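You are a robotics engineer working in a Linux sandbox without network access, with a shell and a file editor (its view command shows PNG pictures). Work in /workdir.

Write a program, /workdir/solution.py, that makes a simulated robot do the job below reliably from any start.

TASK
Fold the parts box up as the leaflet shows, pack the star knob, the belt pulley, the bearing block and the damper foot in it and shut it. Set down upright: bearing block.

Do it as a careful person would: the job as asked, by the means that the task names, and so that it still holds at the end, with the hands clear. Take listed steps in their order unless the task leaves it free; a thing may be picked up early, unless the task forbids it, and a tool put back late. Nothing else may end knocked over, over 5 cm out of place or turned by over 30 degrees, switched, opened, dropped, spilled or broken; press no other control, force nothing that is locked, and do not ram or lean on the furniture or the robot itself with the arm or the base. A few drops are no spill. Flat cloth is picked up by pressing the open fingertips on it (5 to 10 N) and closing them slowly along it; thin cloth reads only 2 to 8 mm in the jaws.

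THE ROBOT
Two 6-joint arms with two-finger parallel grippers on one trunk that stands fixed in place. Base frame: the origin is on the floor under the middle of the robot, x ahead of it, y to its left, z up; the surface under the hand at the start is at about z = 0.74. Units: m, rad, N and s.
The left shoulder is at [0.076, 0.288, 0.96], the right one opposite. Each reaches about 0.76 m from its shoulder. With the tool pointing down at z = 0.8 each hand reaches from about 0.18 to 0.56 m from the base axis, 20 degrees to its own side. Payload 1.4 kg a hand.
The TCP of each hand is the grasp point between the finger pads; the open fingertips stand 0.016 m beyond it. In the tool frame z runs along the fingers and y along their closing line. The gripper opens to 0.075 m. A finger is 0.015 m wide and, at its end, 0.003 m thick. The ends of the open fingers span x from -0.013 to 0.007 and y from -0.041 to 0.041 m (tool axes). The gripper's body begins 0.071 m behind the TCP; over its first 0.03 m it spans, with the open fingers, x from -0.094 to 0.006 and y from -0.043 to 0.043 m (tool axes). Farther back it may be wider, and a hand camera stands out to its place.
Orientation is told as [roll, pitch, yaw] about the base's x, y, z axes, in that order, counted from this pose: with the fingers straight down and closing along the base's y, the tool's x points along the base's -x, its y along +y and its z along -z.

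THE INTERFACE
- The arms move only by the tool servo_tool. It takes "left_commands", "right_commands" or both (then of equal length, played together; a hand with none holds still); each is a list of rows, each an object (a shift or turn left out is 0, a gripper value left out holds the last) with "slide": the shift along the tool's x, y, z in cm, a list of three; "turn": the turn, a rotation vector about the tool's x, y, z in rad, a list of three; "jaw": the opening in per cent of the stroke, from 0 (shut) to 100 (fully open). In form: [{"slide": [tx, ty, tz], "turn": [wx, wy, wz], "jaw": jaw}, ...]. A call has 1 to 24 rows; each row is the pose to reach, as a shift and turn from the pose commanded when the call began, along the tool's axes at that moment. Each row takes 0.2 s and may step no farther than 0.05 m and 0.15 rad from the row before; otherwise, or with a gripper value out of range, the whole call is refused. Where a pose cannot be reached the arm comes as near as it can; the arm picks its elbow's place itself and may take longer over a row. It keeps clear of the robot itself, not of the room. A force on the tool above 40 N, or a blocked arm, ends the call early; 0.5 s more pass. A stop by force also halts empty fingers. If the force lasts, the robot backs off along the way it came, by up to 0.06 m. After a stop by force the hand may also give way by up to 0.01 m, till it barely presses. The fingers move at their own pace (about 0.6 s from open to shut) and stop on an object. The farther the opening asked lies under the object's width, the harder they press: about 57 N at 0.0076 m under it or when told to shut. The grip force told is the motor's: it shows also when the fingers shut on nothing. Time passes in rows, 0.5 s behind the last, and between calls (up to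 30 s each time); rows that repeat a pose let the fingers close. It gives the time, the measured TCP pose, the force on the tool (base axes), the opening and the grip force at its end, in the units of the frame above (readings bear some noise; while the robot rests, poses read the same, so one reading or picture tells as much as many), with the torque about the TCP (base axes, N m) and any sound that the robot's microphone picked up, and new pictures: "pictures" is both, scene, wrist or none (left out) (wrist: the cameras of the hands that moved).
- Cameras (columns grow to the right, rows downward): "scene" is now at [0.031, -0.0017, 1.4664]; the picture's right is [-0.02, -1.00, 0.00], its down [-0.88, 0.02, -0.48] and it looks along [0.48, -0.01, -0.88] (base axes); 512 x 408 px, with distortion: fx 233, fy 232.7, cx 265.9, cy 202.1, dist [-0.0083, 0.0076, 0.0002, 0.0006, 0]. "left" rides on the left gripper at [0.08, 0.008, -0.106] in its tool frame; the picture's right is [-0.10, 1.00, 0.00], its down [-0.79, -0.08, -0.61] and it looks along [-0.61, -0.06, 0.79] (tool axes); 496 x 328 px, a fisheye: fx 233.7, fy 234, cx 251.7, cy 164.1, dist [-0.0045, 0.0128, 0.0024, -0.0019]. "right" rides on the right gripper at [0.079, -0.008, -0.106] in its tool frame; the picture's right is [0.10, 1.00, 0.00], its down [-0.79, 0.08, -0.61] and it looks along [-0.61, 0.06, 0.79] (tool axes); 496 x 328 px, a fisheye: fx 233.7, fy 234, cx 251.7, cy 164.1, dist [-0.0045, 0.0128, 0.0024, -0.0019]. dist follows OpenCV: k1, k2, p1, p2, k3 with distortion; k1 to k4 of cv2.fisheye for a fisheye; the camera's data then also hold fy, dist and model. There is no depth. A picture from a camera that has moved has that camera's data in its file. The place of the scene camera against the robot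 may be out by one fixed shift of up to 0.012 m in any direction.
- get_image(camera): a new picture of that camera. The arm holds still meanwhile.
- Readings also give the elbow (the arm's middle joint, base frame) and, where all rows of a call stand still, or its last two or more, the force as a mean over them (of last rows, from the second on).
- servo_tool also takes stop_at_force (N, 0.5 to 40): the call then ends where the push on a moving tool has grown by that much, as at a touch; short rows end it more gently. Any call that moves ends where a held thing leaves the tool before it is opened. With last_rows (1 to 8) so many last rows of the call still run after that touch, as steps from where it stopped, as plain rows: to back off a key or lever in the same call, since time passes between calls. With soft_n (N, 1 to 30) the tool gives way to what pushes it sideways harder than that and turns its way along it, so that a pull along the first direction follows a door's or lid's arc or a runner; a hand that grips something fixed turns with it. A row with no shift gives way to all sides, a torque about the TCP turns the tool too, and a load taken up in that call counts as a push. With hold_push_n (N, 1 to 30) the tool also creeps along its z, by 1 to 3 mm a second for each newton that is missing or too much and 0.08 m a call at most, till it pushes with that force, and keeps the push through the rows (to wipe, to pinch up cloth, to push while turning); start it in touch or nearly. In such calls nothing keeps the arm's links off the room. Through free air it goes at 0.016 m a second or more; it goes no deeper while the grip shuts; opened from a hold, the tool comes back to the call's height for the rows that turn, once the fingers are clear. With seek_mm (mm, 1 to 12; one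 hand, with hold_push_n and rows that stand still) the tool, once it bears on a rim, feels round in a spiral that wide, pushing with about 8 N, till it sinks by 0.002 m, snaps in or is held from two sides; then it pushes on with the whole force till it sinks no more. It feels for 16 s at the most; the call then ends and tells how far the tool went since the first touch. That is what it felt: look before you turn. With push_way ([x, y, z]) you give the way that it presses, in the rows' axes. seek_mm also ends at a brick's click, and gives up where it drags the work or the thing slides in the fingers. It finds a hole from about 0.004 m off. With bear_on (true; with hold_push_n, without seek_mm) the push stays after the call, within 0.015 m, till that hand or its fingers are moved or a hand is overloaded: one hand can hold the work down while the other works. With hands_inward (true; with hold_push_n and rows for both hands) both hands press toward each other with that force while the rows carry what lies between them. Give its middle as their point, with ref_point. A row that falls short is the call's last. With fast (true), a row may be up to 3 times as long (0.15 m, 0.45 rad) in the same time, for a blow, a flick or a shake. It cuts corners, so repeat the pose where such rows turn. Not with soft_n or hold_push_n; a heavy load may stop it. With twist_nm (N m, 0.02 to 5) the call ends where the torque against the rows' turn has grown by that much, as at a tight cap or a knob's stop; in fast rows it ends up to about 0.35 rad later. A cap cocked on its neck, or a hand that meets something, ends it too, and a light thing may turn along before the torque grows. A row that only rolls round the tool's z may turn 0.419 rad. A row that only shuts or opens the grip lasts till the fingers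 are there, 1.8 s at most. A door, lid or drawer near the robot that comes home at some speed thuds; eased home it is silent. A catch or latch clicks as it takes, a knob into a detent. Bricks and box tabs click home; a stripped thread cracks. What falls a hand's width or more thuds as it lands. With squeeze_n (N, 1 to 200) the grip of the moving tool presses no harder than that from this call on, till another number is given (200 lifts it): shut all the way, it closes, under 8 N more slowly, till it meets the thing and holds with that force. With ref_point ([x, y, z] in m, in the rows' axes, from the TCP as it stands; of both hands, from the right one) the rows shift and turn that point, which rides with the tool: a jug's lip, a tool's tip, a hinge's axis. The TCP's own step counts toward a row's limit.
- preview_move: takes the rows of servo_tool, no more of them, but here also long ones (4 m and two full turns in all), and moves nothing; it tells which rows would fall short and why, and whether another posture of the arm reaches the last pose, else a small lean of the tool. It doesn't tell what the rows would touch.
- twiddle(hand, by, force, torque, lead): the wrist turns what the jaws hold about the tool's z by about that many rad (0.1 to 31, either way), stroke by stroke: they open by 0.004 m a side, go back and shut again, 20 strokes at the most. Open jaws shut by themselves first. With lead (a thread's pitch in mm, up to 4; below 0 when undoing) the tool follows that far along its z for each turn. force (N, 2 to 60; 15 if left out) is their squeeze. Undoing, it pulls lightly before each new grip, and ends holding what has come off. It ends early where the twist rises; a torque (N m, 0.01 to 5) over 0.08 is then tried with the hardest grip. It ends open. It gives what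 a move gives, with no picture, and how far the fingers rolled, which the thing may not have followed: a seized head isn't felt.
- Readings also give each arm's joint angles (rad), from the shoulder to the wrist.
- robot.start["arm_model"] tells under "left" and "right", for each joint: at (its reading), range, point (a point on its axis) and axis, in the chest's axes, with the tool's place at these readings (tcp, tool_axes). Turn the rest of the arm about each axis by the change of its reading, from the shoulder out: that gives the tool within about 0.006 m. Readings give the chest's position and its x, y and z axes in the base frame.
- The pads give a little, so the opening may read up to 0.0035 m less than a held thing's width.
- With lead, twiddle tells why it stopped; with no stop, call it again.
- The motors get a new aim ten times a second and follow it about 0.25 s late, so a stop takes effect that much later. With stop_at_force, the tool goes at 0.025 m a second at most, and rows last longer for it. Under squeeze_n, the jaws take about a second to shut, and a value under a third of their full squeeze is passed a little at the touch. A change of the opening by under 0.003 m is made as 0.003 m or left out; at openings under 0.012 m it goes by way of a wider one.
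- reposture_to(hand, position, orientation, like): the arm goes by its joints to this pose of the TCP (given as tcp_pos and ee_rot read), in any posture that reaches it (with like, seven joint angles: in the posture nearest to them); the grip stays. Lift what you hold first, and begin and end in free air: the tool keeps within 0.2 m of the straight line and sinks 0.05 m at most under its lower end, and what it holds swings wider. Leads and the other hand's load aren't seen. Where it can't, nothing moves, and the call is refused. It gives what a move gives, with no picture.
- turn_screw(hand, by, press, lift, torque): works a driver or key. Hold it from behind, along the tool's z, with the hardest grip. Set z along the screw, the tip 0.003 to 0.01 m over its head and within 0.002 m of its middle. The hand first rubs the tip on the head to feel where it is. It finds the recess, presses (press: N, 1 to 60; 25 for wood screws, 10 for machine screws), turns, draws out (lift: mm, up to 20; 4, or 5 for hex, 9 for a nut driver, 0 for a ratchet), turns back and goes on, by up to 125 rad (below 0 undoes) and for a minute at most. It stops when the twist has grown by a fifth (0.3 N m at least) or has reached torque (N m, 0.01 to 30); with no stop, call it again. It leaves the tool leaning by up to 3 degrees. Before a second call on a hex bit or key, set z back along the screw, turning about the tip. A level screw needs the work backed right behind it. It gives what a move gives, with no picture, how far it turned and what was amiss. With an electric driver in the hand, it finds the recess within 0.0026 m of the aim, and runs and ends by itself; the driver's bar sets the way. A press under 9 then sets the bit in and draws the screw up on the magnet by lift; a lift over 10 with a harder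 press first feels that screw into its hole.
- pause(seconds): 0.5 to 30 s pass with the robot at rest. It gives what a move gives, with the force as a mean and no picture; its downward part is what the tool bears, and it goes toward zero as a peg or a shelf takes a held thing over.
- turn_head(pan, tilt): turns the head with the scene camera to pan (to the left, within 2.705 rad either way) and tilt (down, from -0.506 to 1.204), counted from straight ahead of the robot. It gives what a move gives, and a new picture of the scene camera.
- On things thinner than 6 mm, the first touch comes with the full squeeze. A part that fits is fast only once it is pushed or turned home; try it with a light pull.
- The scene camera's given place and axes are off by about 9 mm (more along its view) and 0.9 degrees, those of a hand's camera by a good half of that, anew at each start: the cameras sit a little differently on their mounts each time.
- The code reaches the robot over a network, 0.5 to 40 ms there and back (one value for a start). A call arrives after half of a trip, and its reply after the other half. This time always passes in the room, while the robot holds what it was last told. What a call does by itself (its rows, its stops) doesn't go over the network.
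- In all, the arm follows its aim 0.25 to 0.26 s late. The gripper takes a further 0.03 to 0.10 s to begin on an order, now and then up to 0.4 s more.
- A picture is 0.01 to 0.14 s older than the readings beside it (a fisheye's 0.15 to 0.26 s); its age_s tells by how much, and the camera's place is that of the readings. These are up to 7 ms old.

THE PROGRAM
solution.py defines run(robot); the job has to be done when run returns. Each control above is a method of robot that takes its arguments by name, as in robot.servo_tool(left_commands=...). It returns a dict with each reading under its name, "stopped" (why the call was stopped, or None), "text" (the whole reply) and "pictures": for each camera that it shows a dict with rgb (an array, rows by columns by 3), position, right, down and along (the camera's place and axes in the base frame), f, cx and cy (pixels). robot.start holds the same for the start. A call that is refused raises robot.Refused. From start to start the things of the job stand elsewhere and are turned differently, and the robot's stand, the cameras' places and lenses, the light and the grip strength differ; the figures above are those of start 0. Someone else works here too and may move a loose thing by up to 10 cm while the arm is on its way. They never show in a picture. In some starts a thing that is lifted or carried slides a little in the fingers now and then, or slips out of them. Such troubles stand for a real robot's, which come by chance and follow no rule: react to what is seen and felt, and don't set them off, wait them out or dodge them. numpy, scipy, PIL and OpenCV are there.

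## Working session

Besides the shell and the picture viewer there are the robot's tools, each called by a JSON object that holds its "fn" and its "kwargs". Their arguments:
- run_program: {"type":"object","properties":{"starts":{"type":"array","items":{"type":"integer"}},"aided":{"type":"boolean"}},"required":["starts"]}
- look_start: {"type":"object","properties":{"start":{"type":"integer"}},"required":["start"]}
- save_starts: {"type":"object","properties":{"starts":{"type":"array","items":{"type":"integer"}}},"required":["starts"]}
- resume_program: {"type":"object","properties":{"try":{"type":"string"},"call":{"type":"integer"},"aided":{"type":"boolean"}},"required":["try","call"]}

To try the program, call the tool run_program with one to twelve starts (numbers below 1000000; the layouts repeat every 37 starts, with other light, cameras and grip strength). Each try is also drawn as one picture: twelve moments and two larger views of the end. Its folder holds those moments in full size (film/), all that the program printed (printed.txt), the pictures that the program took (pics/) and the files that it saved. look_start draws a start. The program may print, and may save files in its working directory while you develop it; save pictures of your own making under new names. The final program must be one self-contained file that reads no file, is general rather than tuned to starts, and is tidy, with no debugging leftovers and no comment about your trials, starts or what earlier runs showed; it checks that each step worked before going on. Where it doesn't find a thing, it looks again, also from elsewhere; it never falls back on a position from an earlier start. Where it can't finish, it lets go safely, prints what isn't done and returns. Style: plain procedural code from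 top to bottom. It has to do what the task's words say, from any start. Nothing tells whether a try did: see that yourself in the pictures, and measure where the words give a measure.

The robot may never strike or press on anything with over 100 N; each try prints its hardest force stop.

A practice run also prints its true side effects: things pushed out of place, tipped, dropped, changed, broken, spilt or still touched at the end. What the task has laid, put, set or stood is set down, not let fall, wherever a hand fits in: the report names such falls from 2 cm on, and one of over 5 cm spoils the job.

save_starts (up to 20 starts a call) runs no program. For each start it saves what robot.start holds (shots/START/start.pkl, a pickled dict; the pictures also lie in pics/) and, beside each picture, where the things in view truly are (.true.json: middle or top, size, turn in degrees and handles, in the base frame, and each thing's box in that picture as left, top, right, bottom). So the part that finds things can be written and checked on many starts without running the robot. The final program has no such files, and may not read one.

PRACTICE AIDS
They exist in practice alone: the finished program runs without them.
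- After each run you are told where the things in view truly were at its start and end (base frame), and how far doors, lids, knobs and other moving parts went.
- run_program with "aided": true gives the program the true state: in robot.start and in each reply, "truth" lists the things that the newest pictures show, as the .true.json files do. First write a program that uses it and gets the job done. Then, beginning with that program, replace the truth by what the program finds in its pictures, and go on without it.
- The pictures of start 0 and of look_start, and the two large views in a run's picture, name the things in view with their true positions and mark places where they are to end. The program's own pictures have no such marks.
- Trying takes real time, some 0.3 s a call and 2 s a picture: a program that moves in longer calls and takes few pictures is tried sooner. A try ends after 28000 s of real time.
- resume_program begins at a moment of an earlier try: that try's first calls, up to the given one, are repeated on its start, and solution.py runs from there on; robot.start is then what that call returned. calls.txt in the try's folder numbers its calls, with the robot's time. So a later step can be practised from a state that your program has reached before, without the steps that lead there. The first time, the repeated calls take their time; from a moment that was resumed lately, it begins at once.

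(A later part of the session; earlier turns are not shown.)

```bash
cd /workdir; cat src/70_pack.py; cat exp/r0.py exp/r1.py exp/s6.py tools/t.sh src/90_dev.py
```

```text
# ---------------------------------------------------------------- the parts
# A part's place is x, y and the direction of its long side. It is seen as the union of a few convex bodies.

def rings(*sizes):
    return np.array([(radius * cos(a), radius * sin(a), z) for radius, z in sizes for a in range(0, 360, 20)])


def prism(*profile):
    return np.array([(x * s, y, z) for x, z in profile for s in (1, -1) for y in (13, -13)], float)


BLOCK, KNOB = 'bearing block', 'star knob'
PARTS = {BLOCK: (28, [prism((25, 0), (25, 7)), prism((14.5, 7), (14.5, 20), (7, 28))]),
         'damper foot': (41, [rings((21, 0), (21, 5), (14.5, 24))]),
         'belt pulley': (44, [rings((22, 0), (22, 22))]),
         KNOB: (42, [])}
FOOT = TABLE + 3.5
SPOTS = np.array([(x, y, 0) for y in (27, -25) for x in (-41, 41)], float)


def tints(pic):
    """The picture's colours, counted from those of the table."""
    red, yellow, light = colours(cv2.GaussianBlur(pic['rgb'].astype(np.float32), (0, 0), 0.7))
    wood = (abs(red - 0.25) < 0.2) & (abs(yellow - 0.42) < 0.28) & (light > 3.6)
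    return [c - (np.median(c[wood]) if wood.any() else usual) for c, usual in ((red, 0.2), (yellow, 0.33), (light, 4.9))]


def find_knob(pic, cam, near):
    """Look for the knob's brass dot inside its dark head. Gives how plainly it shows (0 to 1) and the knob's place."""
    X, Y = np.meshgrid(np.arange(S['edge'] - 30, 720, 1.5), np.arange(-400, 450, 1.5))
    uv = project(pic, cam, np.stack([X, Y, 0 * X + FOOT + 24], -1))
    _, yellow, light = [cv2.GaussianBlur(sample(c, uv), (0, 0), 1) for c in tints(pic)]

    def around(layer, radius):
        return np.array([np.roll(layer, (round(radius * cos(a) / 1.5), round(radius * sin(a) / 1.5)), (0, 1)) for a in range(0, 360, 30)])

    head = around(light, 11.5).max(0)
    signs = [(light - head) / 0.2, (yellow - around(yellow, 11.5).mean(0)) / 0.12, (around(light, 32).mean(0) - head) / 0.3, -head / 0.5]
    plain = np.min(signs, 0) * (1 if near is None else np.hypot(X - near[0], Y - near[1]) < 130)
    best = plain.argmax()
    dot = np.maximum(yellow + light - (yellow + light).flat[best] * 0.5 - (around(yellow, 11.5).mean(0) + head).flat[best] * 0.5, 0)
    dot = dot * (np.hypot(X - X.flat[best], Y - Y.flat[best]) < 8) + 1e-12
    return min(plain.flat[best], 1), vec(np.average(X, weights=dot), np.average(Y, weights=dot), 0)


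def silhouette(name, pic, cam, place):
    image = np.zeros(pic['rgb'].shape[:2], np.uint8)
    for body in PARTS[name][1]:
        uv = project(pic, cam, body @ rz(place[2]).T + [*place[:2], FOOT])
        cv2.fillConvexPoly(image, cv2.convexHull(np.round(uv * 16).astype(np.int32)), 1, shift=4)
    return image


def centroid(image):
    m = cv2.moments(image)
    return vec(m['m10'], m['m01']) / max(m['m00'], 1)


def fit_part(name, pic, cam, blob, place):
    """Shift the part until its silhouette is centred on a blob. Gives their overlap (0 to 1) and the place."""
    for _ in range(3):
        uv = project(pic, cam, vec(*place[:2], FOOT + 12) + np.eye(3)[[2, 0, 1]] * [1, 1, 0])
        step = np.linalg.lstsq((uv[1:] - uv[0]).T, centroid(blob) - centroid(silhouette(name, pic, cam, place)), rcond=None)[0]
        place = place + [*np.clip(step, -25, 25), 0]
    own = silhouette(name, pic, cam, place)
    return (own & blob).sum() / (own | blob).sum(), place


def find_part(name, pic, cam, near=None):
    """The blob of the part's colour that is most like it (within 0.13 m of near): their overlap and the part's place."""
    if name == KNOB:
        return find_knob(pic, cam, near)
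    red, yellow, _ = tints(pic)
    mask = {BLOCK: (red < -0.42) & (yellow > -0.25), 'damper foot': (red > 0.3) & (yellow < 0.06), 'belt pulley': (red > 0.16) & (yellow > 0.12)}[name]
    mask = cv2.morphologyEx(mask.astype(np.uint8), cv2.MORPH_OPEN, disc(3))
    labels = np.zeros(mask.shape, np.float32)
    for i, contour in enumerate(cv2.findContours(mask, cv2.RETR_EXTERNAL, cv2.CHAIN_APPROX_NONE)[0]):
        cv2.drawContours(labels, [contour], 0, i + 1, cv2.FILLED)
    top = sample(labels, project(pic, cam, np.stack([MAP_X, MAP_Y, 0 * MAP_X + FOOT + 14], -1)), cv2.INTER_NEAREST).astype(int)
    best = 0, None
    for i in np.nonzero(abs(np.bincount(top.ravel()) * CELL ** 2 - 2700) < 2200)[0]:
        xy, blob = vec(MAP_X[top == i].mean(), MAP_Y[top == i].mean()), (labels == i).astype(np.uint8)
        if S['edge'] - 30 < xy[0] < 720 and (near is None or norm(xy - near[:2]) < 130):
            fit = max((fit_part(name, pic, cam, blob, vec(*xy, yaw)) for yaw in range(0, 180 if name == BLOCK else 1, 15)), key=lambda f: f[0])
            if name == BLOCK:
                fit = max((fit_part(name, pic, cam, blob, fit[1] + [0, 0, more]) for more in range(-9, 10, 3)), key=lambda f: f[0])
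            best = max(best, fit, key=lambda f: f[0])
    return best


def hand_picture(hand):
    """A picture of the hand's camera, and that camera's place in the base frame."""
    settle(hand)
    view, = snap(hand)
    position, R = expected_camera(view, S['cal'][hand], (0, 0, 0))
    return view['pic'], (position + UP * TABLE, R)


def peek(hand, p):
    """The same from a given pose, with the other hand out of the way."""
    if norm(aim(OTHER[hand])[0] - parked(OTHER[hand])[0]) > 30:
        park(OTHER[hand])
    travel(110, **{hand: p})
    return hand_picture(hand)


def survey_parts():
    """Find the loose parts: with the head camera, and those hidden from it with a hand's."""
    def note(pic, cam):
        for name in PARTS:
            if name not in S['parts']:
                overlap, place = find_part(name, pic, cam)
                if overlap > (0.55 if name == KNOB else 0.45):
                    S['parts'][name] = place
                    S['tray'].append(place)
        return len(S['parts']) == len(PARTS)

    last, S['parts'] = S['parts'], {name: S['parts'][name] for name in S['packed']}
    park(*SIDE)
    for pan, tilt in (S['gaze'], (-0.25, 1.1)):
        pic = call('turn_head', pan=pan, tilt=tilt)['pictures']['scene']
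        position, R = camera_of(pic)
        if note(pic, (position + S['gaze shift'], R)):
            return
    loose = [p for name, p in {**last, **S['parts']}.items() if name not in S['packed']]
    points = [np.mean(loose, 0) - [30, 0, 0]] * bool(loose) + [S['places'][-1]] + [vec(x, S['taken'] - 70) for x in (260, 400, 540)]
    for point in points:
        choices = [(hand, holding(point, yaw, by, 150, 75)) for by in (0, -12, 15) for yaw in range(0, 360, 30) for hand in SIDE]
        if note(*peek(*max(choices, key=lambda c: min(room(c[0], [c[1]]), 0.4)))):
            return


# ---------------------------------------------------------------- packing
# The hand leans about its closing line only, and (nearly) as much when it sets a part down as when it took it.

SHELL = np.vstack([grid(np.linspace(-94, 6, 8), np.linspace(-45, 45, 7), [-71]), grid(np.linspace(-94, 6, 6), [-55, 55], [-85, -110, -140]),
                   grid([-94, 6], np.linspace(-45, 45, 5), [-90, -115, -140]), grid([30, 65, 102], [-22, 0, 22], [-95, -115, -135])])
LEANS = (12, 20, 0, 28, 36, -12, -20, -28)
CARRY = 59


def holding(xy, yaw, lean_by, up=0, opening=None):
    """The pose with the finger ends round a part that stands at xy."""
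    R = rz(yaw) @ ry(-lean_by) @ DOWN
    return vec(*xy[:2], FOOT + 13.5 + up) - R @ vec(-1, 0, 11), R, opening, NO_LOAD


def clearance(p, others):
    """How far a hand stays from the box, from parts standing at the other places and from the things beside the tray."""
    fingers = finger_points(p[2])[::5]
    points, spare = p[0] + np.vstack([fingers, SHELL]) @ p[1].T, np.r_[np.zeros(len(fingers)), np.full(len(SHELL), 12)]
    on_tray = 70 - norm(points[:, None, :2] - np.array(S['tray'])[:, :2]).min(1)
    (c, B), least = here(), np.max([points[:, 2] - TABLE - 65, on_map(S['clear'], points[None])[0], on_tray * 9], 0)
    for name, (R, t) in frames(S['folds']).items():
        if name != 'floor':
            outline, a = np.array(PANELS[name][3]), (points - c) @ (B @ R) - t @ R
            least = np.minimum(least, norm(a - np.clip(a, [*outline.min(0), 0], [*outline.max(0), 3])))
    for other in others:
        least = np.minimum(least, np.hypot(np.maximum(norm(points[:, :2] - other[:2]) - 23, 0), np.maximum(points[:, 2] - FOOT - 26, 0)))
    return (least - spare).min()


def best_turns(xy, yaws, opening, others):
    """For each hand and lean, which of the yaws {yaw: liking} leaves most room for the arm and round the hand: {(hand, lean): (worth, yaw)}."""
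    best = {}
    for lean_by in LEANS:
        for yaw, liking in yaws.items():
            low, high = [holding(xy, yaw, lean_by, up, opening) for up in (2, CARRY + 10)]
            rooms = {hand: room(hand, [low, high]) for hand in SIDE}
            if max(rooms.values()) > 0:
                free = clearance(low, others)
                for hand in SIDE:
                    worth = min(100 * rooms[hand], 5 * free, 35)
                    if worth > 0:
                        worth = (worth + 0.1 * min(100 * rooms[hand], 60) + 0.2 * min(free, 15)) * liking * (1 - abs(lean_by - 12) / 220)
                    best[hand, lean_by] = max(best.get((hand, lean_by), (-99, 0)), (worth, yaw))
    return best


def spot_places():
    c, B = here()
    return c + SPOTS @ B.T


def in_box(place):
    c, B = here()
    return (abs(B.T @ (place - c))[:2] < [72, 57]).all()


def plan_packing(waiting):
    """Give each waiting part a free spot. Gives for each: worth, spot, hand, yaw and lean at the part, yaw and lean at the spot."""
    spots, every = spot_places(), dict.fromkeys(range(0, 360, 15), 1)
    free = [i for i in range(4) if i not in S['packed'].values()]
    puts = {i: best_turns(spots[i], every, 54, spots[list(S['packed'].values())]) for i in free}
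    plans = {}
    for name in waiting:
        place, others = S['parts'][name], [p for other, p in S['parts'].items() if other != name]
        square = {place[2] + yaw + off: 0.6 if off else 1 for yaw in (0, 90, 180, 270) for off in (0, -9, 9)}
        takes = best_turns(place, square if name == BLOCK else every, PARTS[name][0] + 20, others)
        for i in free:
            blocked = 100 * any(norm(p[:2] - spots[i][:2]) < 44 for p in others)
            choices = [(-999, i, 'right', (0, 0), (0, 0))]
            for (hand, lean_by), (taking, yaw) in takes.items():
                for (same_hand, new_lean), (putting, new_yaw) in puts[i].items():
                    if same_hand == hand and abs(new_lean - lean_by) <= 12:
                        worth = min(taking, putting)
                        worth *= 0.7 ** S['tried'].count((name, hand, lean_by)) * (1 if new_lean == lean_by else 0.35) if worth > 0 else 1
                        choices.append((worth - blocked, i, hand, (yaw, lean_by), (new_yaw, new_lean)))
            plans[name, i] = max(choices)
    order = max(permutations(free, len(waiting)), key=lambda order: sorted(plans[pair][0] for pair in zip(waiting, order)))
    return {name: plans[name, i] for name, i in zip(waiting, order)}


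def take_part(name, waiting, plan):
    """Hover over a part until it is seen where the hand aims, then grip it. Gives the plan that was followed."""
    width = PARTS[name][0]
    for _ in range(5):
        plan = plan or plan_packing(waiting)[name]
        worth, _, hand, (yaw, lean_by), _ = plan
        old = S['parts'][name]
        if worth < -4:
            raise Trouble('the %s cannot be reached' % name)
        overlap, place = find_part(name, *peek(hand, holding(old, yaw, lean_by, CARRY + 10, width + 20)), old)
        if overlap < 0.4:
            raise Trouble('the %s was not seen' % name)
        S['parts'][name], turned = place, wrap(2 * (place[2] - old[2])) / 2
        if norm(place[:2] - old[:2]) < 7 and abs(turned) < (10 if worth > 20 else 5) and overlap > 0.7:
            break
        plan = None
    else:
        raise Trouble('the %s was not seen clearly' % name)
    go(hand, *[holding(place, yaw + turned, lean_by, up) for up in (40, 23)], step=15)
    overlap, seen = find_part(name, *hand_picture(hand), place)
    if overlap > 0.5 and norm(seen[:2] - place[:2]) > 8:
        raise Trouble('the %s has moved' % name)
    S['tried'].append((name, hand, lean_by))
    go(hand, *[holding(place, yaw + turned, lean_by, up, width + wider) for up, wider in ((6, 20), (6, 12), (6, 12), (0, 12))], stop_at_force=16)
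    jaws(25, **{hand: 0})
    if abs(gap(hand) - width) > 7:
        raise Trouble('the %s is not between the fingers' % name)
    return plan


def pack_part(name, waiting, plan):
    _, i, hand, (_, old_lean), (yaw, lean_by) = take_part(name, waiting, plan)
    goal, held = spot_places()[i], gap(hand)
    S['carrying'] = True
    try:
        go(hand, shifted((*aim(hand), None), (0, 0, CARRY)), step=15)
        travel(**{hand: holding(goal, yaw, lean_by, CARRY + abs(lean_by - old_lean) / 3)})
        settle(hand)
        go(hand, holding(goal, yaw, lean_by, 10), step=12)
        settle(hand)
        go(hand, holding(goal, yaw, lean_by, abs(lean_by - old_lean) / 4 - 1.5), STAY, step=4)
    finally:
        S['carrying'] = False
    if gap(hand) < held - 12:
        raise Trouble('the %s has slipped from the fingers' % name)
    jaws(25, **{hand: min(gap(hand) + 10, 56)})
    go(hand, holding(goal, yaw, lean_by, CARRY + 10), step=15)
    jaws(**{hand: 75})
    overlap, place = find_part(name, *hand_picture(hand), goal)
    if overlap < 0.3 or not in_box(place):
        raise Trouble('the %s is not seen in the box' % name)
    S['parts'][name], S['packed'][name] = goal * [1, 1, 0], i


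def pack():
    S.update(parts={}, packed={}, tray=[], tried=[])
    survey_parts()
    for _ in range(10):
        waiting = [name for name in S['parts'] if name not in S['packed']]
        if len(S['packed']) == len(PARTS):
            return
        try:
            if not waiting:
                raise Trouble('a part was not found')
            plans = plan_packing(waiting)
            name = min(waiting, key=lambda name: (plans[name][0] <= 0, abs(plans[name][0])))
            pack_part(name, waiting, plans[name])
        except Trouble as trouble:
            print('packing: %s' % trouble)
            let_go()
            survey_parts()
    raise Trouble('not all parts are packed')
REC=[]; _call=call; _bring=bring_about; _drag=drag_blank; _sight=sight_blank
DEV={'pics':False,'split':24}; TR=open('trace.txt','w')
def call(name,**a):
    import sys
    S['calls']=S.get('calls',0)+1
    if DEV['pics'] and name=='servo_tool' and 'pictures' not in a: a['pictures']='wrist'
    r=_call(name,**a)
    if name=='turn_head': REC.append(dict(tag='scene',pic=r['pictures']['scene'],truth=T(),calls=S['calls']))
    f=sys._getframe(1); names=[]
    while f and len(names)<2:
        if f.f_code.co_name not in('move','go','play'): names.append(f.f_code.co_name+(':%d'%(f.f_lineno-f.f_code.co_firstlineno) if f.f_code.co_name not in('travel','jaws','settle','snap') else ''))
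        f=f.f_back
    if S['places']:
        c,B=here(); hh=[h for h in SIDE if h+'_commands' in a]; Tr=T(); fo=tf(Tr); inv={v:k for k,v in MINE.items()}; old=S.setdefault('traced',{})
        ch=' '.join(f'{inv[k]}{v:.0f}' for k,v in fo.items() if abs(v-old.get(k,0))>1.5); old.update({k:v for k,v in fo.items() if abs(v-old.get(k,0))>1.5})
        i3=lambda v:','.join('%.0f'%x for x in v).replace('-0,','0,')
        tip=lambda p:p[0]+p[1][:,2]*16
        d=''
        if 'parts box' in Tr and 'err' in S:
            d=tb(Tr)+S['err']-S['places'][-1]; d[2]=wrap(d[2]); d[:2]=B[:2,:2].T@d[:2]; t=Tr['parts box']['tilt']; d=(f'box d{i3(d)}' if abs(d).max()>1.5 else '')+(f' t{t}' if t else '')
        print(S['calls'],names[0] if ':' in names[0] else names[0]+'<'+names[1],*[f"{h[0].upper()}[{i3(B.T@(tip(aim(h))-c))}] e{i3(B.T@(tip(where(h))-tip(aim(h))))} F{i3(B.T@force(h))} g{gap(h):.0f}" for h in hh],ch,d,r.get('heard') or '',
              'STOP '+r['stopped'][:70] if r.get('stopped') else '','REACH '+r['text'][r['text'].index('out of reach')-30:][:200] if 'out of reach' in r.get('text','') else '',file=TR,flush=True)
    return r
import inspect
exec(open('/workdir/src/10_motion.py').read().split('def move(')[1].split('def go(')[0].join(['def move(','']).replace(', 24):',", DEV['split']):").replace('first + 24',"first + DEV['split']"))
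def slim(v): return {**v,'pic':{k:x for k,x in v['pic'].items() if k not in('light','free')}}
def state(): return pickle.loads(pickle.dumps({k:v for k,v in S.items() if k not in('robot','reply','read','views','tips')}))
def dump(): pickle.dump(REC,open('rec.pkl','wb'))
_look=look; _recognise=recognise
def recognise(views,doubtful):
    before=state(); fit=_recognise(views,doubtful); Tr=T(); inv={v:k for k,v in MINE.items()}
    st={**before,'places':before['places']+[fit['place']],'folds':fit['folds'],'measured':fit['folds']}
    old=S.setdefault('shown',{}); tr=tf(Tr); f=fit['folds']; e=''
    if 'parts box' in Tr:
        if 'err' not in S: S['err']=fit['place']-tb(Tr); S['err'][2]=wrap(S['err'][2]); print('err',S['err'],'edge',round(S['edge']),'taken',round(S['taken']))
        d=fit['place']-tb(Tr)-S['err']; d[2]=wrap(d[2]); e=f' E{np.round(d).astype(int)}' if abs(d*[1,1,2]).max()>4 else ''
    new={k:v for k,v in {**f,**tr}.items() if abs(v-old.get(k,0))>4.5 or (abs(v-f.get(k,0))>8 and k in doubtful)}; old.update(new)
    d=fit['place']-S['places'][-1]
    print(f"{S['calls']}:"+' '.join(f'{inv[k]}{v:.0f}'+(f'({f.get(k,0):.0f})' if abs(v-f.get(k,0))>4.5 else '') for k,v in new.items())+(f' d{np.round(d).astype(int)}' if abs(d).max()>8 else '')+e+(f" s{fit['share']:.2f}" if fit['share']<.42 else ''),end='; ')
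    st.update(err=S.get('err'),shown=dict(old))
    if st['err'] is None: del st['err']
    REC.append(dict(tag=S.get('step'),views=[slim(v) for v in views],truth=Tr,before=before,state=st,calls=S['calls'],doubtful=doubtful,fit=fit))
    return fit
def bring_about(what,*a,**k):
    S['step']=what; _bring(what,*a,**k)
def sight_blank(hand,number):
    n=len(S['views']); ok=_sight(hand,number)
    if not ok: print('miss',hand[0],number,end='; ')
    if ok and S.get('dragged') is not None and 'parts box' in T():
        d=tb(T())-S.pop('dragged'); d[2]=wrap(d[2]); print('drag',np.round(d).astype(int),end='; ')
    return ok
def drag_blank(path):
    _drag(path); S['dragged']=S['places'][-1].copy()
def restore(robot,run,calls):
    r=[r for r in pickle.load(open(f'/workdir/runs/{run}/rec.pkl','rb')) if r['calls']==calls and 'state' in r][0]
    S.clear(); S.update(r['state'],robot=robot,reply=robot.start,read=robot.start,views=[],tips={h:[] for h in SIDE})
def resume(robot,*points):
    q=np.r_[[joints_for(h,vec(*robot.start[h+'_tcp_pos'])*1000,Rot.from_euler('xyz',robot.start[h+'_ee_rot']).as_matrix()@DOWN)[0] for h in SIDE]]
    def off(pt):
        r=[r for r in pickle.load(open(f'/workdir/runs/{pt[0]}/rec.pkl','rb')) if r['calls']==pt[1] and 'state' in r][0]
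        return abs(np.array([r['state']['aim'][h] for h in SIDE])-q).sum()
    restore(robot,*min(points,key=off))
def guarded(job):
    try: job()
    except Exception as e:
        import traceback; print('FAIL',S.get('calls'),repr(e)[:150],[(f.name,f.lineno) for f in traceback.extract_tb(e.__traceback__)][-4:])
    dump()
_find=find_part; _pp=pack_part
def find_part(name,pic,cam,near=None):
    o,p=_find(name,pic,cam,near); t=T().get(name)
    REC.append(dict(tag='part',name=name,pic={k:x for k,x in pic.items() if k not in('light','free')},cam=cam,near=near,truth=t,calls=S['calls']))
    if t and o>0 and 'err' in S: d=p[:2]-vec(*t['centre'][:2])*1000-S['err'][:2]; print(S['calls'],'see',name,f'{o:.2f}',np.round(d,1),round(wrap(2*(p[2]-t['yaw']))/2) if name==BLOCK else '',file=TR)
    else: print(S['calls'],'see',name,o,bool(t),file=TR)
    return o,p
_tp=take_part
def take_part(name,waiting,plan):
    try: return _tp(name,waiting,plan)
    finally: print(S['calls'],'plan',name,plan and np.round(vec(plan[0],plan[1],*plan[3],*plan[4])),S['tried'][-1:],file=TR)
def pack_part(name,waiting,plan):
    _pp(name,waiting,plan); t=T().get(name); c,B=here()
    print(f"{S['calls']}:{name[:3]} {plan[2][0]}{plan[3][1]}"+(f'>{plan[4][1]}' if plan[4][1]!=plan[3][1] else ''),np.round((B.T@(vec(*t['centre'])*1000+S['err']*[1,1,0]-c))[:2]-SPOTS[S['packed'][name]][:2]).astype(int) if t else '?',f"t{t['tilt']}" if t and t['tilt'] else '',end='; ')
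_run=run
def run(robot): guarded(lambda:_run(robot))
def run(robot):
    def job():
        resume(robot,('112_start96',196),('112_start86',189)); S['folds']['right back ear']=85; fold_back()
    guarded(job)
#!/bin/bash
cd /workdir; echo "== $1"; awk -v a=$2 -v b=$3 '$1>=a && $1<=b' runs/$1/trace.txt | grep -v "anchor\|snap\|^right\|^left" | sed 's/  */ /g' | cut -c1-${4:-170}


# ---- dev only
import pickle
np.set_printoptions(precision=1, suppress=True, linewidth=170)
SHORT={'parts box '+k:v for k,v in {'right side':'RS','left side':'LS','right front ear':'RFE','left front ear':'LFE','right back ear':'RBE','left back ear':'LBE','front wall':'FW','wall top':'WT','inner wall':'IW','back wall':'BW','lid':'LID','lid flap':'FL','left lid wing':'LW','right lid wing':'RW'}.items()}
MINE={'RS':'right side','LS':'left side','RFE':'right front ear','LFE':'left front ear','RBE':'right back ear','LBE':'left back ear','FW':'front','WT':'rim','IW':'inner','BW':'back','LID':'lid','FL':'flap','LW':'left wing','RW':'right wing'}
def T():
    return {t['name']:t for t in S['reply'].get('truth',[])}
def tb(Tr):
    b=Tr['parts box']; a=np.radians(b['yaw'])
    ys=[(np.arctan2(t['axis'][1],t['axis'][0])-a+np.pi/4)%(np.pi/2)-np.pi/4 for n,t in Tr.items() if SHORT.get(n) in('RS','LS','FW','BW','WT','IW')]
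    return vec(b['centre'][0]*1000,b['centre'][1]*1000,np.degrees(a+(np.mean(ys) if ys else 0)))
def tf(Tr):
    return {MINE[v]:Tr[k]['now'] for k,v in SHORT.items() if k in Tr}
def ts(only=None):
    t=T(); b=t.get('parts box')
    s=f"[{b['centre'][0]*1000:.0f} {b['centre'][1]*1000:.0f} {b['yaw']:.0f}"+(f" z{b['centre'][2]*1000:.0f} t{b['tilt']}" if b['tilt'] else '')+'] ' if b else ''
    return s+' '.join(f"{v}{t[k]['now']:.0f}" for k,v in SHORT.items() if k in t and abs(t[k]['now'])>0.4 and (only is None or v in only))
def hs(h):
    p,R=where(h); a,A=aim(h); B=rz(S['places'][-1][2])
    return f"{h[0]} e{B.T@(p-a)} F{np.round(B.T@force(h)).astype(int)} g{gap(h):.0f}"
def log(tag,*hands,only=None):
    print(tag,*[hs(h) for h in hands],ts(only),S['reply'].get('heard') or '')
```

```bash
cd /workdir; tools/t.sh 118_start100 362 392 200; tools/t.sh 118_start107 240 310 200
```

```text
== 118_start100
363 travel<stand_lid:15 L[-59,-68,71] e-1,2,0 F0,-1,1 g26 R[116,177,26] e-1,-1,1 F1,-4,2 g0 
364 settle<stand_lid:16 L[-59,-68,71] e0,0,0 F0,0,-1 g26 
365 stand_lid:17 L[-37,-68,32] e1,-1,-0 F0,0,1 g26 
366 jaws<stand_lid:18 L[-37,-68,32] e1,-1,-1 F0,-1,0 g9 box d0,-2,1 
367 stand_lid:21 L[-37,-68,32] e0,-1,-1 F1,2,3 g9 R[66,177,26] e-2,1,2 F-2,3,-0 g0 box d0,-3,0 
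368 settle<stand_lid:22 R[66,177,26] e1,0,-2 F2,-4,1 g0 box d0,-3,0 
369 stand_lid:25 R[75,35,138] e2,2,-4 F-2,5,0 g60 RBE90 LBE90 LID19 box d0,-3,1 t1 
370 stand_lid:26 R[75,9,143] e2,2,-5 F-2,2,3 g60 LID29 box d0,-3,0 
371 jaws<stand_lid:27 L[-37,-68,32] e-1,-3,-2 F0,1,-0 g26 box d0,-3,0 
372 stand_lid:28 L[-160,-75,80] e0,0,1 F2,-2,2 g0 BW91 FL59 box d-1,-2,-0 
373 wings_in:8 L[-77,26,121] e2,-1,1 F0,2,-0 g49 R[73,1,138] e2,-1,-5 F-2,4,1 g63 LID35 box d0,-3,-0 
374 settle<wings_in:9 L[-77,26,121] e1,0,1 F0,-1,0 g49 box d0,-3,-0 
375 wings_in:10 L[-68,13,112] e4,0,1 F1,-1,1 g33 R[64,-8,135] e-1,-1,-1 F-1,1,-1 g58 BW88 LID27 RW66 box d-10,-49,3 
376 wings_in:12 L[-69,-9,80] e11,8,10 F-1,0,9 g35 R[64,-36,96] e-2,4,3 F2,2,3 g58 RBE92 BW91 LID44 RW64 box d-10,-49,3 
377 wings_in:13 L[-75,-10,76] e-3,1,-1 F0,2,-1 g43 R[70,-39,85] e3,0,-4 F2,-2,1 g60 RBE88 LBE88 BW64 LID24 RW61 box d-24,-126,-16 t4 
378 wings_in:14 L[-36,47,61] e-3,1,-3 F0,-2,1 g0 box d-24,-126,-16 t4 
379 wings_in:16 R[110,-89,115] e1,-2,-2 F2,-1,-1 g0 box d-62,-178,23 t39 thud 
380 flap_in:6 R[-15,-79,93] e1,0,-2 F1,0,1 g0 box d-62,-178,23 t39 
381 settle<flap_in:7 R[-15,-79,93] e-1,1,-1 F3,-2,1 g0 box d-62,-178,23 t39 
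382 flap_in:8 L[-36,47,61] e-3,-11,-7 F0,2,1 g0 R[-15,-57,64] e0,13,5 F-2,1,-1 g0 box d-62,-178,23 t39 
383 flap_in:10 L[-36,44,53] e-10,-13,-13 F0,-1,1 g0 R[-15,-63,54] e2,14,4 F2,-1,1 g0 box d-62,-178,23 t39 
384 flap_in:12 R[-5,-90,67] e0,0,-2 F-3,2,-2 g0 box d-62,-178,23 t39 
385 travel<flap_in:13 R[68,-86,151] e0,0,0 F-4,2,0 g75 box d-62,-178,23 t39 
386 press_lid:1 L[-36,-22,59] e-3,0,-3 F0,1,1 g0 box d-62,-178,23 t39 
387 press_lid:4 L[-36,-22,47] e-4,0,-4 F0,0,1 g0 box d-62,-178,23 t39 
388 press_lid:5 box d-62,-178,23 t39 
389 press_lid:6 L[-36,-13,109] e-2,0,1 F1,0,-2 g0 box d-62,-178,23 t39 
390 travel<views_from:4 L[-114,-33,97] e-1,1,2 F1,-3,1 g75 R[114,-33,97] e0,-1,-0 F0,1,0 g75 box d-62,-178,23 t39 
392 travel<views_from:4 L[-68,-86,151] e0,0,-1 F-1,1,-0 g75 R[68,-86,151] e0,-1,-1 F3,-3,-1 g75 box d-62,-178,23 t39 
== 118_start107
240 jaws<fold_lid:19 L[-35,178,149] e0,0,-0 F0,-1,-1 g30 LID2 box d0,-4,-1 
241 fold_lid:20 L[-63,159,186] e0,0,0 F1,3,0 g30 R[32,-24,72] e-1,0,1 F0,0,-1 g0 BW39 box d0,-4,-1 
242 travel<views_from:4 L[-58,113,186] e0,0,0 F-1,-1,-0 g75 R[85,89,162] e0,0,0 F0,-5,0 g75 box d0,-4,-1 
244 travel<views_from:4 L[-75,-21,168] e0,0,-1 F0,3,0 g75 R[75,-21,168] e0,-1,0 F-1,3,-0 g75 box d0,-4,-1 
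246 travel<park:3 L[-406,-54,204] e0,-1,0 F1,-2,-2 g75 R[510,-261,204] e1,-2,1 F0,-1,-0 g75 
247 survey_parts:14 
247 see bearing block 0.71 [1.5 4.5] -8
247 see damper foot 0.80 [2.3 7.1] 
247 see belt pulley 0.75 [3.2 4.3] 
247 see star knob 1.00 [2. 5.1] 
248 travel<peek:4 R[211,185,81] e-1,-1,1 F0,0,1 g48 
249 settle<hand_picture:2 R[211,185,81] e1,0,-1 F1,-6,-0 g48 
250 see bearing block 0.93 [ 1.3 -2. ] -2
251 take_part:18 R[217,184,35] e2,0,0 F0,0,0 g48 
252 settle<hand_picture:2 R[217,184,35] e0,0,-1 F0,1,1 g48 
253 see bearing block 0.88 [-1.5 -1.6] -2
254 take_part:23 R[217,184,12] e0,-1,-1 F0,-1,0 g40 
255 jaws<take_part:24 R[217,184,12] e-1,1,-1 F0,0,0 g26 
255 plan bearing block [ 23. 0. 348. 36. 30. 36.] [('bearing block', 'right', 36)]
256 pack_part:5 R[217,184,71] e0,0,-1 F0,1,-2 g26 
257 travel<pack_part:6 R[-42,29,71] e-2,0,0 F2,-3,1 g26 box d-33,-16,10 
258 settle<pack_part:7 R[-42,29,71] e0,-1,-2 F-2,1,-1 g26 box d-33,-16,10 
259 pack_part:8 R[-42,29,22] e0,-1,-2 F0,-1,1 g26 box d-33,-16,10 
260 settle<pack_part:9 R[-42,29,22] e0,-1,-2 F-2,2,-2 g26 box d-33,-16,10 
261 pack_part:10 R[-42,29,11] e0,0,2 F2,-2,3 g26 box d-33,-16,10 
262 jaws<pack_part:15 R[-42,29,11] e0,0,2 F0,0,2 g36 box d-33,-16,10 
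263 pack_part:16 R[-42,29,81] e0,0,0 F0,0,-1 g36 box d-33,-16,10 
264 jaws<pack_part:17 R[-42,29,81] e0,-1,1 F-2,2,-1 g74 box d-33,-16,10 
265 settle<hand_picture:2 R[-42,29,81] e-2,1,3 F2,-2,-0 g74 box d-33,-16,10 
266 see bearing block 0.94 [2.9 1.5] -1
267 travel<peek:4 R[251,71,81] e2,1,0 F0,2,2 g64 box d-33,-16,10 
268 settle<hand_picture:2 R[251,71,81] e-1,0,-0 F0,1,-0 g64 box d-33,-16,10 
269 see belt pulley 0.94 [-0.4 -1.6] 
270 take_part:18 R[255,66,35] e0,0,-1 F0,0,2 g64 box d-33,-16,10 
271 settle<hand_picture:2 R[255,66,35] e0,-1,-2 F-1,3,-0 g64 box d-33,-16,10 
272 see belt pulley 0.96 [ 0.5 -3. ] 
273 take_part:23 R[255,66,12] e0,0,1 F0,0,1 g56 box d-33,-16,10 
274 jaws<take_part:24 R[255,66,12] e-1,0,0 F0,0,2 g43 box d-33,-16,10 
274 plan belt pulley [29. 2. 60. 12. 15. 12.] [('belt pulley', 'right', 12)]
275 pack_part:5 R[255,66,71] e-1,0,-1 F0,2,-2 g43 box d-33,-16,10 
276 travel<pack_part:6 R[-41,-25,71] e-1,0,-0 F4,-4,-1 g43 box d-33,-16,10 
277 settle<pack_part:7 R[-41,-25,71] e1,-1,-3 F-2,3,-0 g43 box d-33,-16,10 
278 pack_part:8 R[-41,-25,22] e1,0,0 F0,1,1 g43 box d-33,-16,10 
279 settle<pack_part:9 R[-41,-25,22] e1,-1,-4 F-3,2,-1 g43 box d-33,-16,10 
280 pack_part:10 R[-41,-25,10] e0,0,3 F3,-4,6 g43 box d-33,-16,10 
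281 jaws<pack_part:15 R[-41,-25,10] e0,0,4 F0,-1,-0 g53 box d-33,-16,10 
282 pack_part:16 R[-41,-25,81] e1,1,0 F1,1,-2 g53 box d-33,-16,10 
283 jaws<pack_part:17 R[-41,-25,81] e1,0,1 F-3,2,1 g75 box d-33,-16,10 
284 settle<hand_picture:2 R[-41,-25,81] e-1,1,3 F4,-4,0 g75 box d-33,-16,10 
285 see belt pulley 0.97 [2. 1.1] 
286 travel<peek:4 R[180,90,81] e0,1,-1 F0,-1,0 g62 box d-33,-16,10 
287 settle<hand_picture:2 R[180,90,81] e0,-1,-4 F-1,4,-0 g62 box d-33,-16,10 
288 see star knob 1.00 [1.2 1. ] 
289 take_part:18 R[184,88,35] e-2,0,-1 F0,-2,1 g62 box d-33,-16,10 
290 settle<hand_picture:2 R[184,88,35] e0,0,-1 F-1,2,0 g62 box d-33,-16,10 
291 see star knob 1.00 [1. 0.2] 
292 take_part:23 R[184,88,12] e0,-1,1 F0,0,1 g54 box d-33,-16,10 
293 jaws<take_part:24 R[184,88,12] e0,-1,1 F0,0,2 g43 box d-33,-16,10 
293 plan star knob [ 34. 3. 285. 0. 15. 0.] [('star knob', 'right', 0)]
294 pack_part:5 R[184,88,71] e0,0,0 F0,0,-1 g43 box d-33,-16,10 
295 travel<pack_part:6 R[41,-26,71] e0,-1,0 F0,0,1 g43 box d-33,-16,10 
296 settle<pack_part:7 R[41,-26,71] e1,0,0 F2,-4,-1 g43 box d-33,-16,10 
297 pack_part:8 R[41,-26,22] e1,-3,17 F1,-1,28 g43 box d-33,-16,10 
298 settle<pack_part:9 R[41,-26,22] e4,-8,-5 F-2,3,11 g41 LBE88 BW37 box d-25,-7,3 
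299 pack_part:10 R[41,-26,10] e6,-8,-1 F0,0,14 g41 box d-24,-7,3 t2 
300 jaws<pack_part:15 R[41,-26,11] e6,-7,-8 F3,-3,5 g50 box d-24,-7,3 
301 pack_part:16 R[41,-26,81] e2,-1,-9 F-1,0,-2 g51 box d-24,-7,3 
302 jaws<pack_part:17 R[41,-26,81] e2,-1,-9 F-3,4,-1 g75 box d-24,-7,3 
303 settle<hand_picture:2 R[41,-26,81] e0,0,-1 F0,1,-1 g75 box d-24,-7,3 
304 see star knob 1.00 [-0. 7.6] 
305 travel<peek:4 R[277,165,81] e1,0,-0 F0,0,2 g61 box d-24,-7,3 
306 settle<hand_picture:2 R[277,165,81] e1,-1,-1 F0,1,0 g61 box d-24,-7,3 
307 see damper foot 0.96 [ 0.8 -0.6] 
308 travel<peek:4 R[285,161,81] e0,0,0 F0,0,1 g61 box d-24,-7,3 
309 settle<hand_picture:2 R[285,161,81] e1,-1,-3 F0,2,0 g61 box d-24,-7,3 
310 see damper foot 0.96 [ 1.6 -1.9] 
```

```bash
cd /workdir; cat src/60_fold.py
```

```text
# ---------------------------------------------------------------- folding the walls
# Card keeps about 0.6 of a bend that is held for some seconds, so each crease is bent well beyond its final angle.

TILTS = (0, 8, 16, 24, 31)


def fold(name):
    return S['folds'].get(name, 0)


def floor_hold(hand, x, y, R=None):
    """Poses for shut fingertips that hold the box down by its floor."""
    if R is None:
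        R = easiest(hand, [rx(t) @ ry(-26 * SIDE[hand]) @ rz(90) for t in TILTS], lambda R: [pose((x, y, z), R) for z in (3, 75)])
    return lambda z=3, push=(0, 0, 0): pose((x, y, z), R, corner(R), 0, push)


def edge_finger(s, R):
    """Poses for the inner fingertip at a side's edge: on an arc about a hinge, pushing toward the hinge and along the arc."""
    def arc(a, radius, inward=0, along=0, hinge=86.5, up=0):
        point = (s * (hinge + radius * cos(a) + 1.5 * sin(a)), 0, 1.5 + radius * sin(a) - 1.5 * cos(a) + up)
        return pose(point, R, corner(R, -15 * s), 30, (-s * (inward * cos(a) + along * sin(a)), 0, along * cos(a) - inward * sin(a)))
    return arc


def crease_side(s, attempt):
    """Pin a side wall to the table and lift the blank by its opposite edge, so that the wall stays a little raised.

    A flat edge is taken along by friction, the hand turning with it; a raised one lets the finger under.
    """
    hand, other, pin = HAND[-s], HAND[s], floor_hold(HAND[s], 101 * s, 0)
    flat = fold(hand + ' side') < 8
    radius, push = (216, 9 + 2 * attempt) if flat else (205, 0.5)

    def finger(tilt, a):
        return edge_finger(-s, rz(8 * s) @ rx(tilt) @ ry(-s * (15 - 0.85 * a if flat else 35)) @ rz(90))

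    tilt = easiest(hand, (6, 14, 22), lambda t: [finger(t, a)(a, 216, hinge=-86.5) for a in (0, 38)])
    arc = finger(tilt, 0)
    travel(70, **{other: pin(15), hand: arc(0, 52, up=12)})
    settle(hand)
    go(other, pin(), pin(push=(0, 0, -20)), step=10)
    go(hand, *([arc(0, 49), arc(0, 49, 0, -2), arc(0, 42, 4, -2), arc(0, 42, push, -2)] if flat else [arc(0, 51, up=3), arc(0, 38, up=3)]), step=5)
    move(**{other: [pin(push=(-0.4 * s * push, 0, -22))], hand: [arc(0, radius, push, -7 * flat, -86.5, 3 - 3 * flat)]})
    go(hand, *[finger(tilt, a)(a, radius, push, 1, -86.5) for a in (1, 10, 20, 29, 38)], step=20)
    call('pause', seconds=4)
    go(hand, *[finger(tilt, a)(a, radius, push * a / 30, 0, -86.5) for a in (30, 20, 12)], finger(tilt, 10)(10, 232, hinge=-86.5, up=25), step=15)
    go(other, pin(), pin(15), pin(60), step=10)
    S['folds'][other + ' side'] = 18


def fold_side(s, attempt):
    """Get a finger under a side wall's edge and bend the wall far in."""
    hand, other, name = HAND[s], HAND[-s], HAND[s] + ' side'
    straighten(flat_place())
    hold = floor_hold(other, 45 if s < 0 else -36, 0)
    tilt = easiest(hand, TILTS, lambda t: [pose((x * s, 0, z), rx(t) @ ry(by * s) @ rz(90), (0, -15 * s, 16))
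                                           for x, z, by in ((120, 70, 35), (55, 20, 44))])
    arc = edge_finger(s, rx(tilt) @ ry(35 * s) @ rz(90))

    def over(a, push):
        return against(name, {name: a}, (s * 120.5, 0), rx(tilt) @ ry((35 + max(a - 85, 0) / 7) * s) @ rz(90), 30, -s, push)

    travel(85, **{other: hold(10), hand: arc(0, 52, up=12)})
    go(other, hold(), hold(push=(0, 0, -22)), step=10)
    go(hand, arc(0, 50, up=3), arc(0, 38, 2, up=3), arc(15, 38, 3, 2), arc(30, 36, 2, 3), step=6)
    go(hand, *[arc(a, 33, 0, 4) for a in range(45, 80, 10)], *[over(a, 4) for a in range(85, 136, 10)], over(147, 10), over(156, 12), STAY, step=8)
    call('pause', seconds=6)
    go(hand, *[over(a, 0) for a in range(145, 80, -15)], arc(0, 34, up=70), step=12)
    go(other, hold(), hold(70))
    S['folds'].update({name: 86, hand + ' front ear': -15, hand + ' back ear': -15})


def sweep_ear(hand, name, at_angle):
    """Bend an ear far in with the shut fingertips; at_angle(angle, push, off) gives their pose."""
    first, top = fold(name) - 14, 152
    travel(100, **{hand: at_angle(first, 0, 10)})
    go(hand, *[at_angle(a, 1, 0) for a in np.linspace(first, top, int((top - first) / 8) + 2)], step=10)
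    call('pause', seconds=6)
    go(hand, *[at_angle(a, 0, 0) for a in np.linspace(top, 72, 9)], shifted(at_angle(72, 0, 2), (0, 0, 65)), step=15)
    S['folds'][name] = 84


def fold_front_ear(s, attempt):
    """The ear is started with the fingertips alone, low down; else the side leans in and the ear catches on the front wall."""
    hand, other, name = HAND[s], HAND[-s], HAND[s] + ' front ear'
    straighten(flat_place())
    hold = floor_hold(other, -28 * s, 25)

    def touch(a, R, push=0, off=0):
        late = np.clip((a - 50) / 40, 0, 1)
        return against(name, {**S['folds'], name: a}, (s * (96 + 20 * late), -116.2 + 10 * late), sided(s, R), 0, 0, push, off)

    def starting(*tilts):
        return lambda a, *args: touch(a, rx(np.interp(a, (0, 44), tilts)) @ ry(32) @ rz(np.interp(a, (0, 44), (76, 48))), *args)

    def sweeping(back, yaw):
        return lambda a, *args: touch(a, rx(14 - back + max(a, 0) / 7.5) @ ry(31 - max(a, 0) / 11.5) @ rz(128 + yaw + max(a, 0) / 2.9), *args)

    start = easiest(hand, [starting(*c) for c in ((-4, 6), (-8, 3), (-12, 0))], lambda at: [at(a) for a in (-25, 0, 20, 44)])
    sweep = easiest(hand, [sweeping(*c) for c in ((0, 0), (6, 0), (6, 15), (12, 10), (-4, -10))[attempt:]], lambda at: [at(a) for a in (10, 50, 90, 150)])
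    ready = (start if fold(name) < 25 else sweep)(fold(name) - 14, 0, 10)
    travel(85, **{other: hold(10), hand: shifted(ready, (0, 0, 75))})
    go(other, hold(), hold(push=(0, 0, -15)), step=10)
    if fold(name) < 25:
        go(hand, ready)
        go(hand, *[start(a, 1) for a in np.linspace(fold(name) - 8, 44, 9)], *[STAY] * 6, start(25), start(8, 0, 8), step=10)
        S['folds'][name] = 24
    sweep_ear(hand, name, sweep)
    go(other, hold(), hold(70))


def take_wall(hand, y, tilt):
    """Grip the side wall on the hand's own side from above. Gives a function for the grip's pose."""
    s = -SIDE[hand]
    R = easiest(hand, [rx(tilt + more) @ rz(90) for more in (0, 6)], lambda R: [pose((86 * s, y, z), R) for z in (10, 60)])

    def grip(opening=0):
        return pose((86 * s, y, 25), R, (0, 0, 0), opening)

    travel(90, **{hand: shifted(grip(26), (0, 0, 50))})
    settle(hand)
    go(hand, grip(26), step=15)
    jaws(**{hand: 0})
    if not 0.5 < gap(hand) < 8:
        raise Trouble('the side wall is not between the fingers')
    return grip


def leave_wall(hand, grip):
    jaws(**{hand: 26})
    go(hand, shifted(grip(26), (0, 0, 55)))


def slide_box(hand, grip, goal):
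    """Bring the box, held by a wall, to another place."""
    S['places'].append(goal)
    go(hand, shifted(grip(), (0, 0, 1)), grip(), step=15)


def straighten(goal):
    """If the box has slid off its work place, take it by the left wall and bring it back."""
    off = S['places'][-1] - goal
    if fold('left side') > 70 and (norm(off[:2]) > 16 or abs(wrap(off[2])) > 7):
        travel(right=aside('right'))
        grip = take_wall('left', 0, 5)
        slide_box('left', grip, goal)
        leave_wall('left', grip)
        look()


def nudge_right_side():
    """Push the right side wall fully upright, so that its ear lies below the rim."""
    def at_angle(R, a, off=0):
        return against('right side', {'right side': a}, (121, -30), R, 0, 0, 0, off)

    R = easiest('right', [rx(t) @ ry(32) @ rz(90) for t in TILTS], lambda R: [shifted(at_angle(R, 75, 8), (0, 0, z)) for z in (0, 50)])
    travel(85, right=at_angle(R, 75, 8))
    go('right', at_angle(R, 88), at_angle(R, 97), STAY, at_angle(R, 75, 8), shifted(at_angle(R, 75, 8), (15, 0, 50)), step=6)


def crease_front(attempt):
    """Tip the box forward, so that the table bends the front wall up and a finger can get under it."""
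    travel(right=aside('right'))
    grip = take_wall('left', -38, -15)
    slide_box('left', grip, work_place('front'))
    if fold('front') < 15:
        top = 50 + 4 * attempt
        go('left', *[pitched(grip(), a, 3) for a in np.linspace(0, top, 5)], step=10)
        call('pause', seconds=3)
        go('left', *[pitched(grip(), a, 1) for a in np.linspace(top, 0, 6)], step=15)
        S['folds']['front'] = 22
    nudge_right_side()
    leave_wall('left', grip)


def roll_front(attempt):
    """Raise the front wall, roll the inner wall over the ears and squeeze the two together."""
    straighten(work_place('front'))
    hold = floor_hold('left', -38, 32, lean(-158, 25, 43))
    x, out = easiest('right', ((35, 28), (39, 31)), lambda c: [pose((c[0], -68, z), ry(c[1]) @ rz(180)) for z in (5, 50)])
    leaning, upright = ry(out) @ lean(-90, 8, 180), ry(out) @ rz(180)

    def under(front, rim, inner, along, push=2):
        opening = np.clip(front * 0.6, 14, 46) if rim < 10 else 46 - rim / 18
        return against('inner', {'front': front, 'rim': rim, 'inner': inner}, (x, -121.5 - along), leaning, opening, -1, push)

    def astride(opening, z, push=0):
        return pose((x, -74, z), upright, corner(upright, opening / 2), opening, (0, 0, -push))

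    travel(100, left=hold(10), right=pose((x, -174, 17), leaning, (0, -7, 16), 14))
    go('left', hold(), hold(push=(0, 0, -20)), step=10)
    go('right', pose((x, -71 - 90 * cos(fold('front')), 12), leaning, (0, -7, 16), 14), step=8)
    go('right', *[under(*key) for key in ((45, 6, 5, 27), (70, 8, 7, 30), (88, 8, 7, 33), (90, 15, 12, 33, 4), (90, 35, 13, 33, 4),
                                          (90, 55, 14, 31, 4), (90, 75, 15, 28, 5))], step=6)
    S['folds'].update(front=90, rim=80, inner=100)
    go('right', astride(37, 40, 7), astride(35, 31, 7), astride(33, 22, 6), astride(31, 12, 5), astride(30, 3.5, 4), STAY, step=5, squeeze_n=200)
    go('right', astride(20, 3.5, 2), astride(10, 3.5, 2), step=3)
    jaws(200, right=6)
    press = rim_press('left', -62, 33)
    go('left', hold(), shifted(hold(54), (-26, 0, 0)), shifted(press(62), (-25, 45, 0)), press(56))
    settle('left')
    go('left', press(49), press(47, 10), press(46, 22), step=10)
    for opening in (10.5, 13, 6) * 3:
        if S['heard'].count('click') < 2:
            jaws(200, right=opening)
    wide = 24 if 'click' in S['heard'] else 50
    move(right=[(*astride(10, 5)[:2], wide, NO_LOAD)] + [STAY] * 3, left=[press(46, 28)])
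    move(right=[backed(astride(10, 5), 90, wide)], left=[press(46, 36)])
    call('pause', seconds=4)
    go('left', press(47), shifted(press(80), (-30, 0, 20)))


def rim_press(hand, x, out):
    """Poses for shut fingertips that bear on the front wall's rim."""
    R = easiest(hand, [rx(t) @ ry(-SIDE[hand] * (out + t / 2)) @ rz(90) for t in (0, 5, 10, 15, 20)], lambda R: [pose((x, -68, z), R) for z in (45, 80)])
    return lambda z, push=0: pose((x, -65.5, z), R, jaw=0, push=(0, 0, -push))


def press_rim(hand, press):
    """Press the rim until the inner wall's tabs click into the floor."""
    settle(hand)
    go(hand, press(49), press(47, 10), press(46, 20), press(46, 28), STAY, STAY, step=10)
    call('pause', seconds=2)
    go(hand, press(47), press(80), step=10)
    S['folds'].update(front=90, rim=90, inner=90)


def seat_front(attempt):
    press = rim_press('left', (-30, 10, -50)[attempt % 3], 10)
    travel(80, right=aside('right'), left=press(56))
    press_rim('left', press)


def fold_back_ear(s, attempt):
    hand, other, name = HAND[s], HAND[-s], HAND[s] + ' back ear'
    turns = [rx(t) @ turn(np.radians([25, 28, 0] if s > 0 else [3, -15, 0])) @ rz(78) for t in TILTS]
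    travel(**{hand: aside(hand)})
    grip = take_wall(other, -30, 10) if s > 0 else take_wall(other, -15, 30)
    slide_box(other, grip, work_place('lid'))
    R = easiest(hand, turns, lambda R: [pose((x * s, y, z), R) for x, y in ((108, 105), (70, 110)) for z in (20, 80)])
    sweep_ear(hand, name, lambda a, push, off: against(name, {**S['folds'], name: a}, (108 * s, 106.2), R, 0, 0, push, off))
    travel(**{hand: aside(hand)})
    leave_wall(other, grip)


# ---------------------------------------------------------------- folding the lid

def wing_grip(s, folds, opening=0):
    heading = 70 if s > 0 else np.interp(S['places'][-1][1], (100, 225), (66, 47))
    return pinch(HAND[s] + ' wing', folds, (105 * s, 200), -90 - s * heading, s, opening)


def flap_grip(folds, opening=0):
    return pinch('flap', folds, (-44, 276), -56, -1, opening)


UPRIGHT = {'back': 72, 'lid': 18}


def raise_lid():
    """The left hand tips the box a little; the right one forks the right wing, raises back wall and lid, and grips the wing."""
    travel(right=aside('right'))
    grip = take_wall('left', -30, 10)
    slide_box('left', grip, work_place('lid'))
    start, end = turn(np.radians([32, 46, 0])) @ rz(60), here()[1].T @ wing_grip(1, UPRIGHT)[1] @ DOWN

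    def fork(tip, angle, off=0):
        late = (angle / 90) ** 2
        R = rx(-tip) @ blend(start, end, late)
        return pitched(against('right wing', {'back': 0.8 * angle, 'lid': 0.2 * angle}, (96 - 8 * late, 182 + 15 * late), R, 60 - 40 * late, -1, min(angle / 10, 1.5), off), tip)

    go('left', pitched(grip(), 18), step=15)
    travel(120, right=shifted(fork(18, 0, 6), (45, 0, 0)))
    go('right', fork(18, 0, 6), step=15)
    steps = ((18, 0), (18, 8), (9, 20), (0, 34), (0, 45), (0, 60), (0, 70), (0, 80), (0, 90))
    S['folds'].update(UPRIGHT)
    move(left=[pitched(grip(), tip) for tip, _ in steps], right=[fork(*key) for key in steps], step=15)
    go('right', wing_grip(1, S['folds'], 14))
    jaws(right=0)
    if not 0.5 < gap('right') < 8:
        raise Trouble('the right wing is not between the fingers')
    steps = np.linspace(S['places'][-1], work_place('wings'), 4)[1:]
    for place in steps:
        S['places'].append(place)
        move(left=[grip()], right=[wing_grip(1, S['folds'])], step=15)
    leave_wall('left', grip)
    go('left', shifted(grip(), (-70, -15, 75), 34))


def swing_wing(s):
    hand, name, top = HAND[s], HAND[s] + ' wing', 112
    go(hand, *[wing_grip(s, {**UPRIGHT, name: a}) for a in np.linspace(0, top, 10)], STAY, step=15)
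    call('pause', seconds=5)
    go(hand, *[wing_grip(s, {**UPRIGHT, name: a}) for a in np.linspace(top, 62, 5)], step=15)
    S['folds'][name] = 62


def swing_flap(t):
    """The left hand's pose at the share t of the flap's swing; it keeps the lid taut, as the flap's crease would buckle it."""
    B, slope = here()[1], 86 - 35 * t
    p, R, _, _ = flap_grip({'back': 72 - 23 * t, 'lid': 18 - 16 * t, 'flap': 114 * t})
    return p, R, 0, np.r_[B @ vec(0, cos(slope), sin(slope)) * 1.5 * t, B[:, 0] * 600 * t]


def take_edge(hand, grip, what):
    """Come at a panel from its free edge and grip it."""
    travel(backed(grip, 45)[0][2] - TABLE, **{hand: backed(grip, 45, 34)})
    settle(hand)
    go(hand, backed(grip, 0, 34), step=15)
    jaws(50, **{hand: 0})
    if not 0.5 < gap(hand) < 8:
        raise Trouble(what + ' is not between the fingers')


def fold_lid(attempt):
    """Raise the lid and crease its wings and its flap."""
    raise_lid()
    take_edge('left', wing_grip(-1, S['folds']), 'the left wing')
    swing_wing(-1)
    swing_wing(1)
    jaws(left=22)
    go('left', backed(wing_grip(-1, S['folds'], 22), 45))
    take_edge('left', flap_grip(UPRIGHT), 'the flap')
    jaws(right=22)
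    go('right', backed(wing_grip(1, S['folds'], 22), 45))
    hold = floor_hold('right', 32, -30, rx(22) @ ry(24) @ rz(90))
    travel(120, right=hold(15))
    go('right', hold(), hold(push=(0, 0, -14)), step=10)
    S['folds'].update(back=49, lid=2)
    go('left', *[swing_flap(t) for t in np.linspace(0, 1, 10)], STAY, step=15)
    call('pause', seconds=5)
    S['folds'].update(back=46, lid=5, flap=66)
    go('left', flap_grip({**S['folds'], 'flap': 92}), flap_grip(S['folds']), step=15)
    jaws(left=30)
    move(left=[backed(flap_grip(S['folds'], 30), 50)], right=[hold(), hold(70)])


def work_place(stage):
    """Where the box is to stand: as far right as the things there allow, and far enough from the table's edge."""
    least, over_edge, beside = {'flat': (402, 100, 160), 'front': (432, 112, 122), 'lid': (365, 74, 132),
                                'wings': (360, 47, 120), 'shut': (385, 80, 104)}[stage]
    y = max(S['taken'] + beside, 70)
    least += np.interp(y, (130, 230), (18, 0)) * (stage in ('flat', 'front'))
    return vec(max(least, S['edge'] + over_edge), y, -90 + (min(8 + y / 16, 17) if stage == 'wings' else 0))
```

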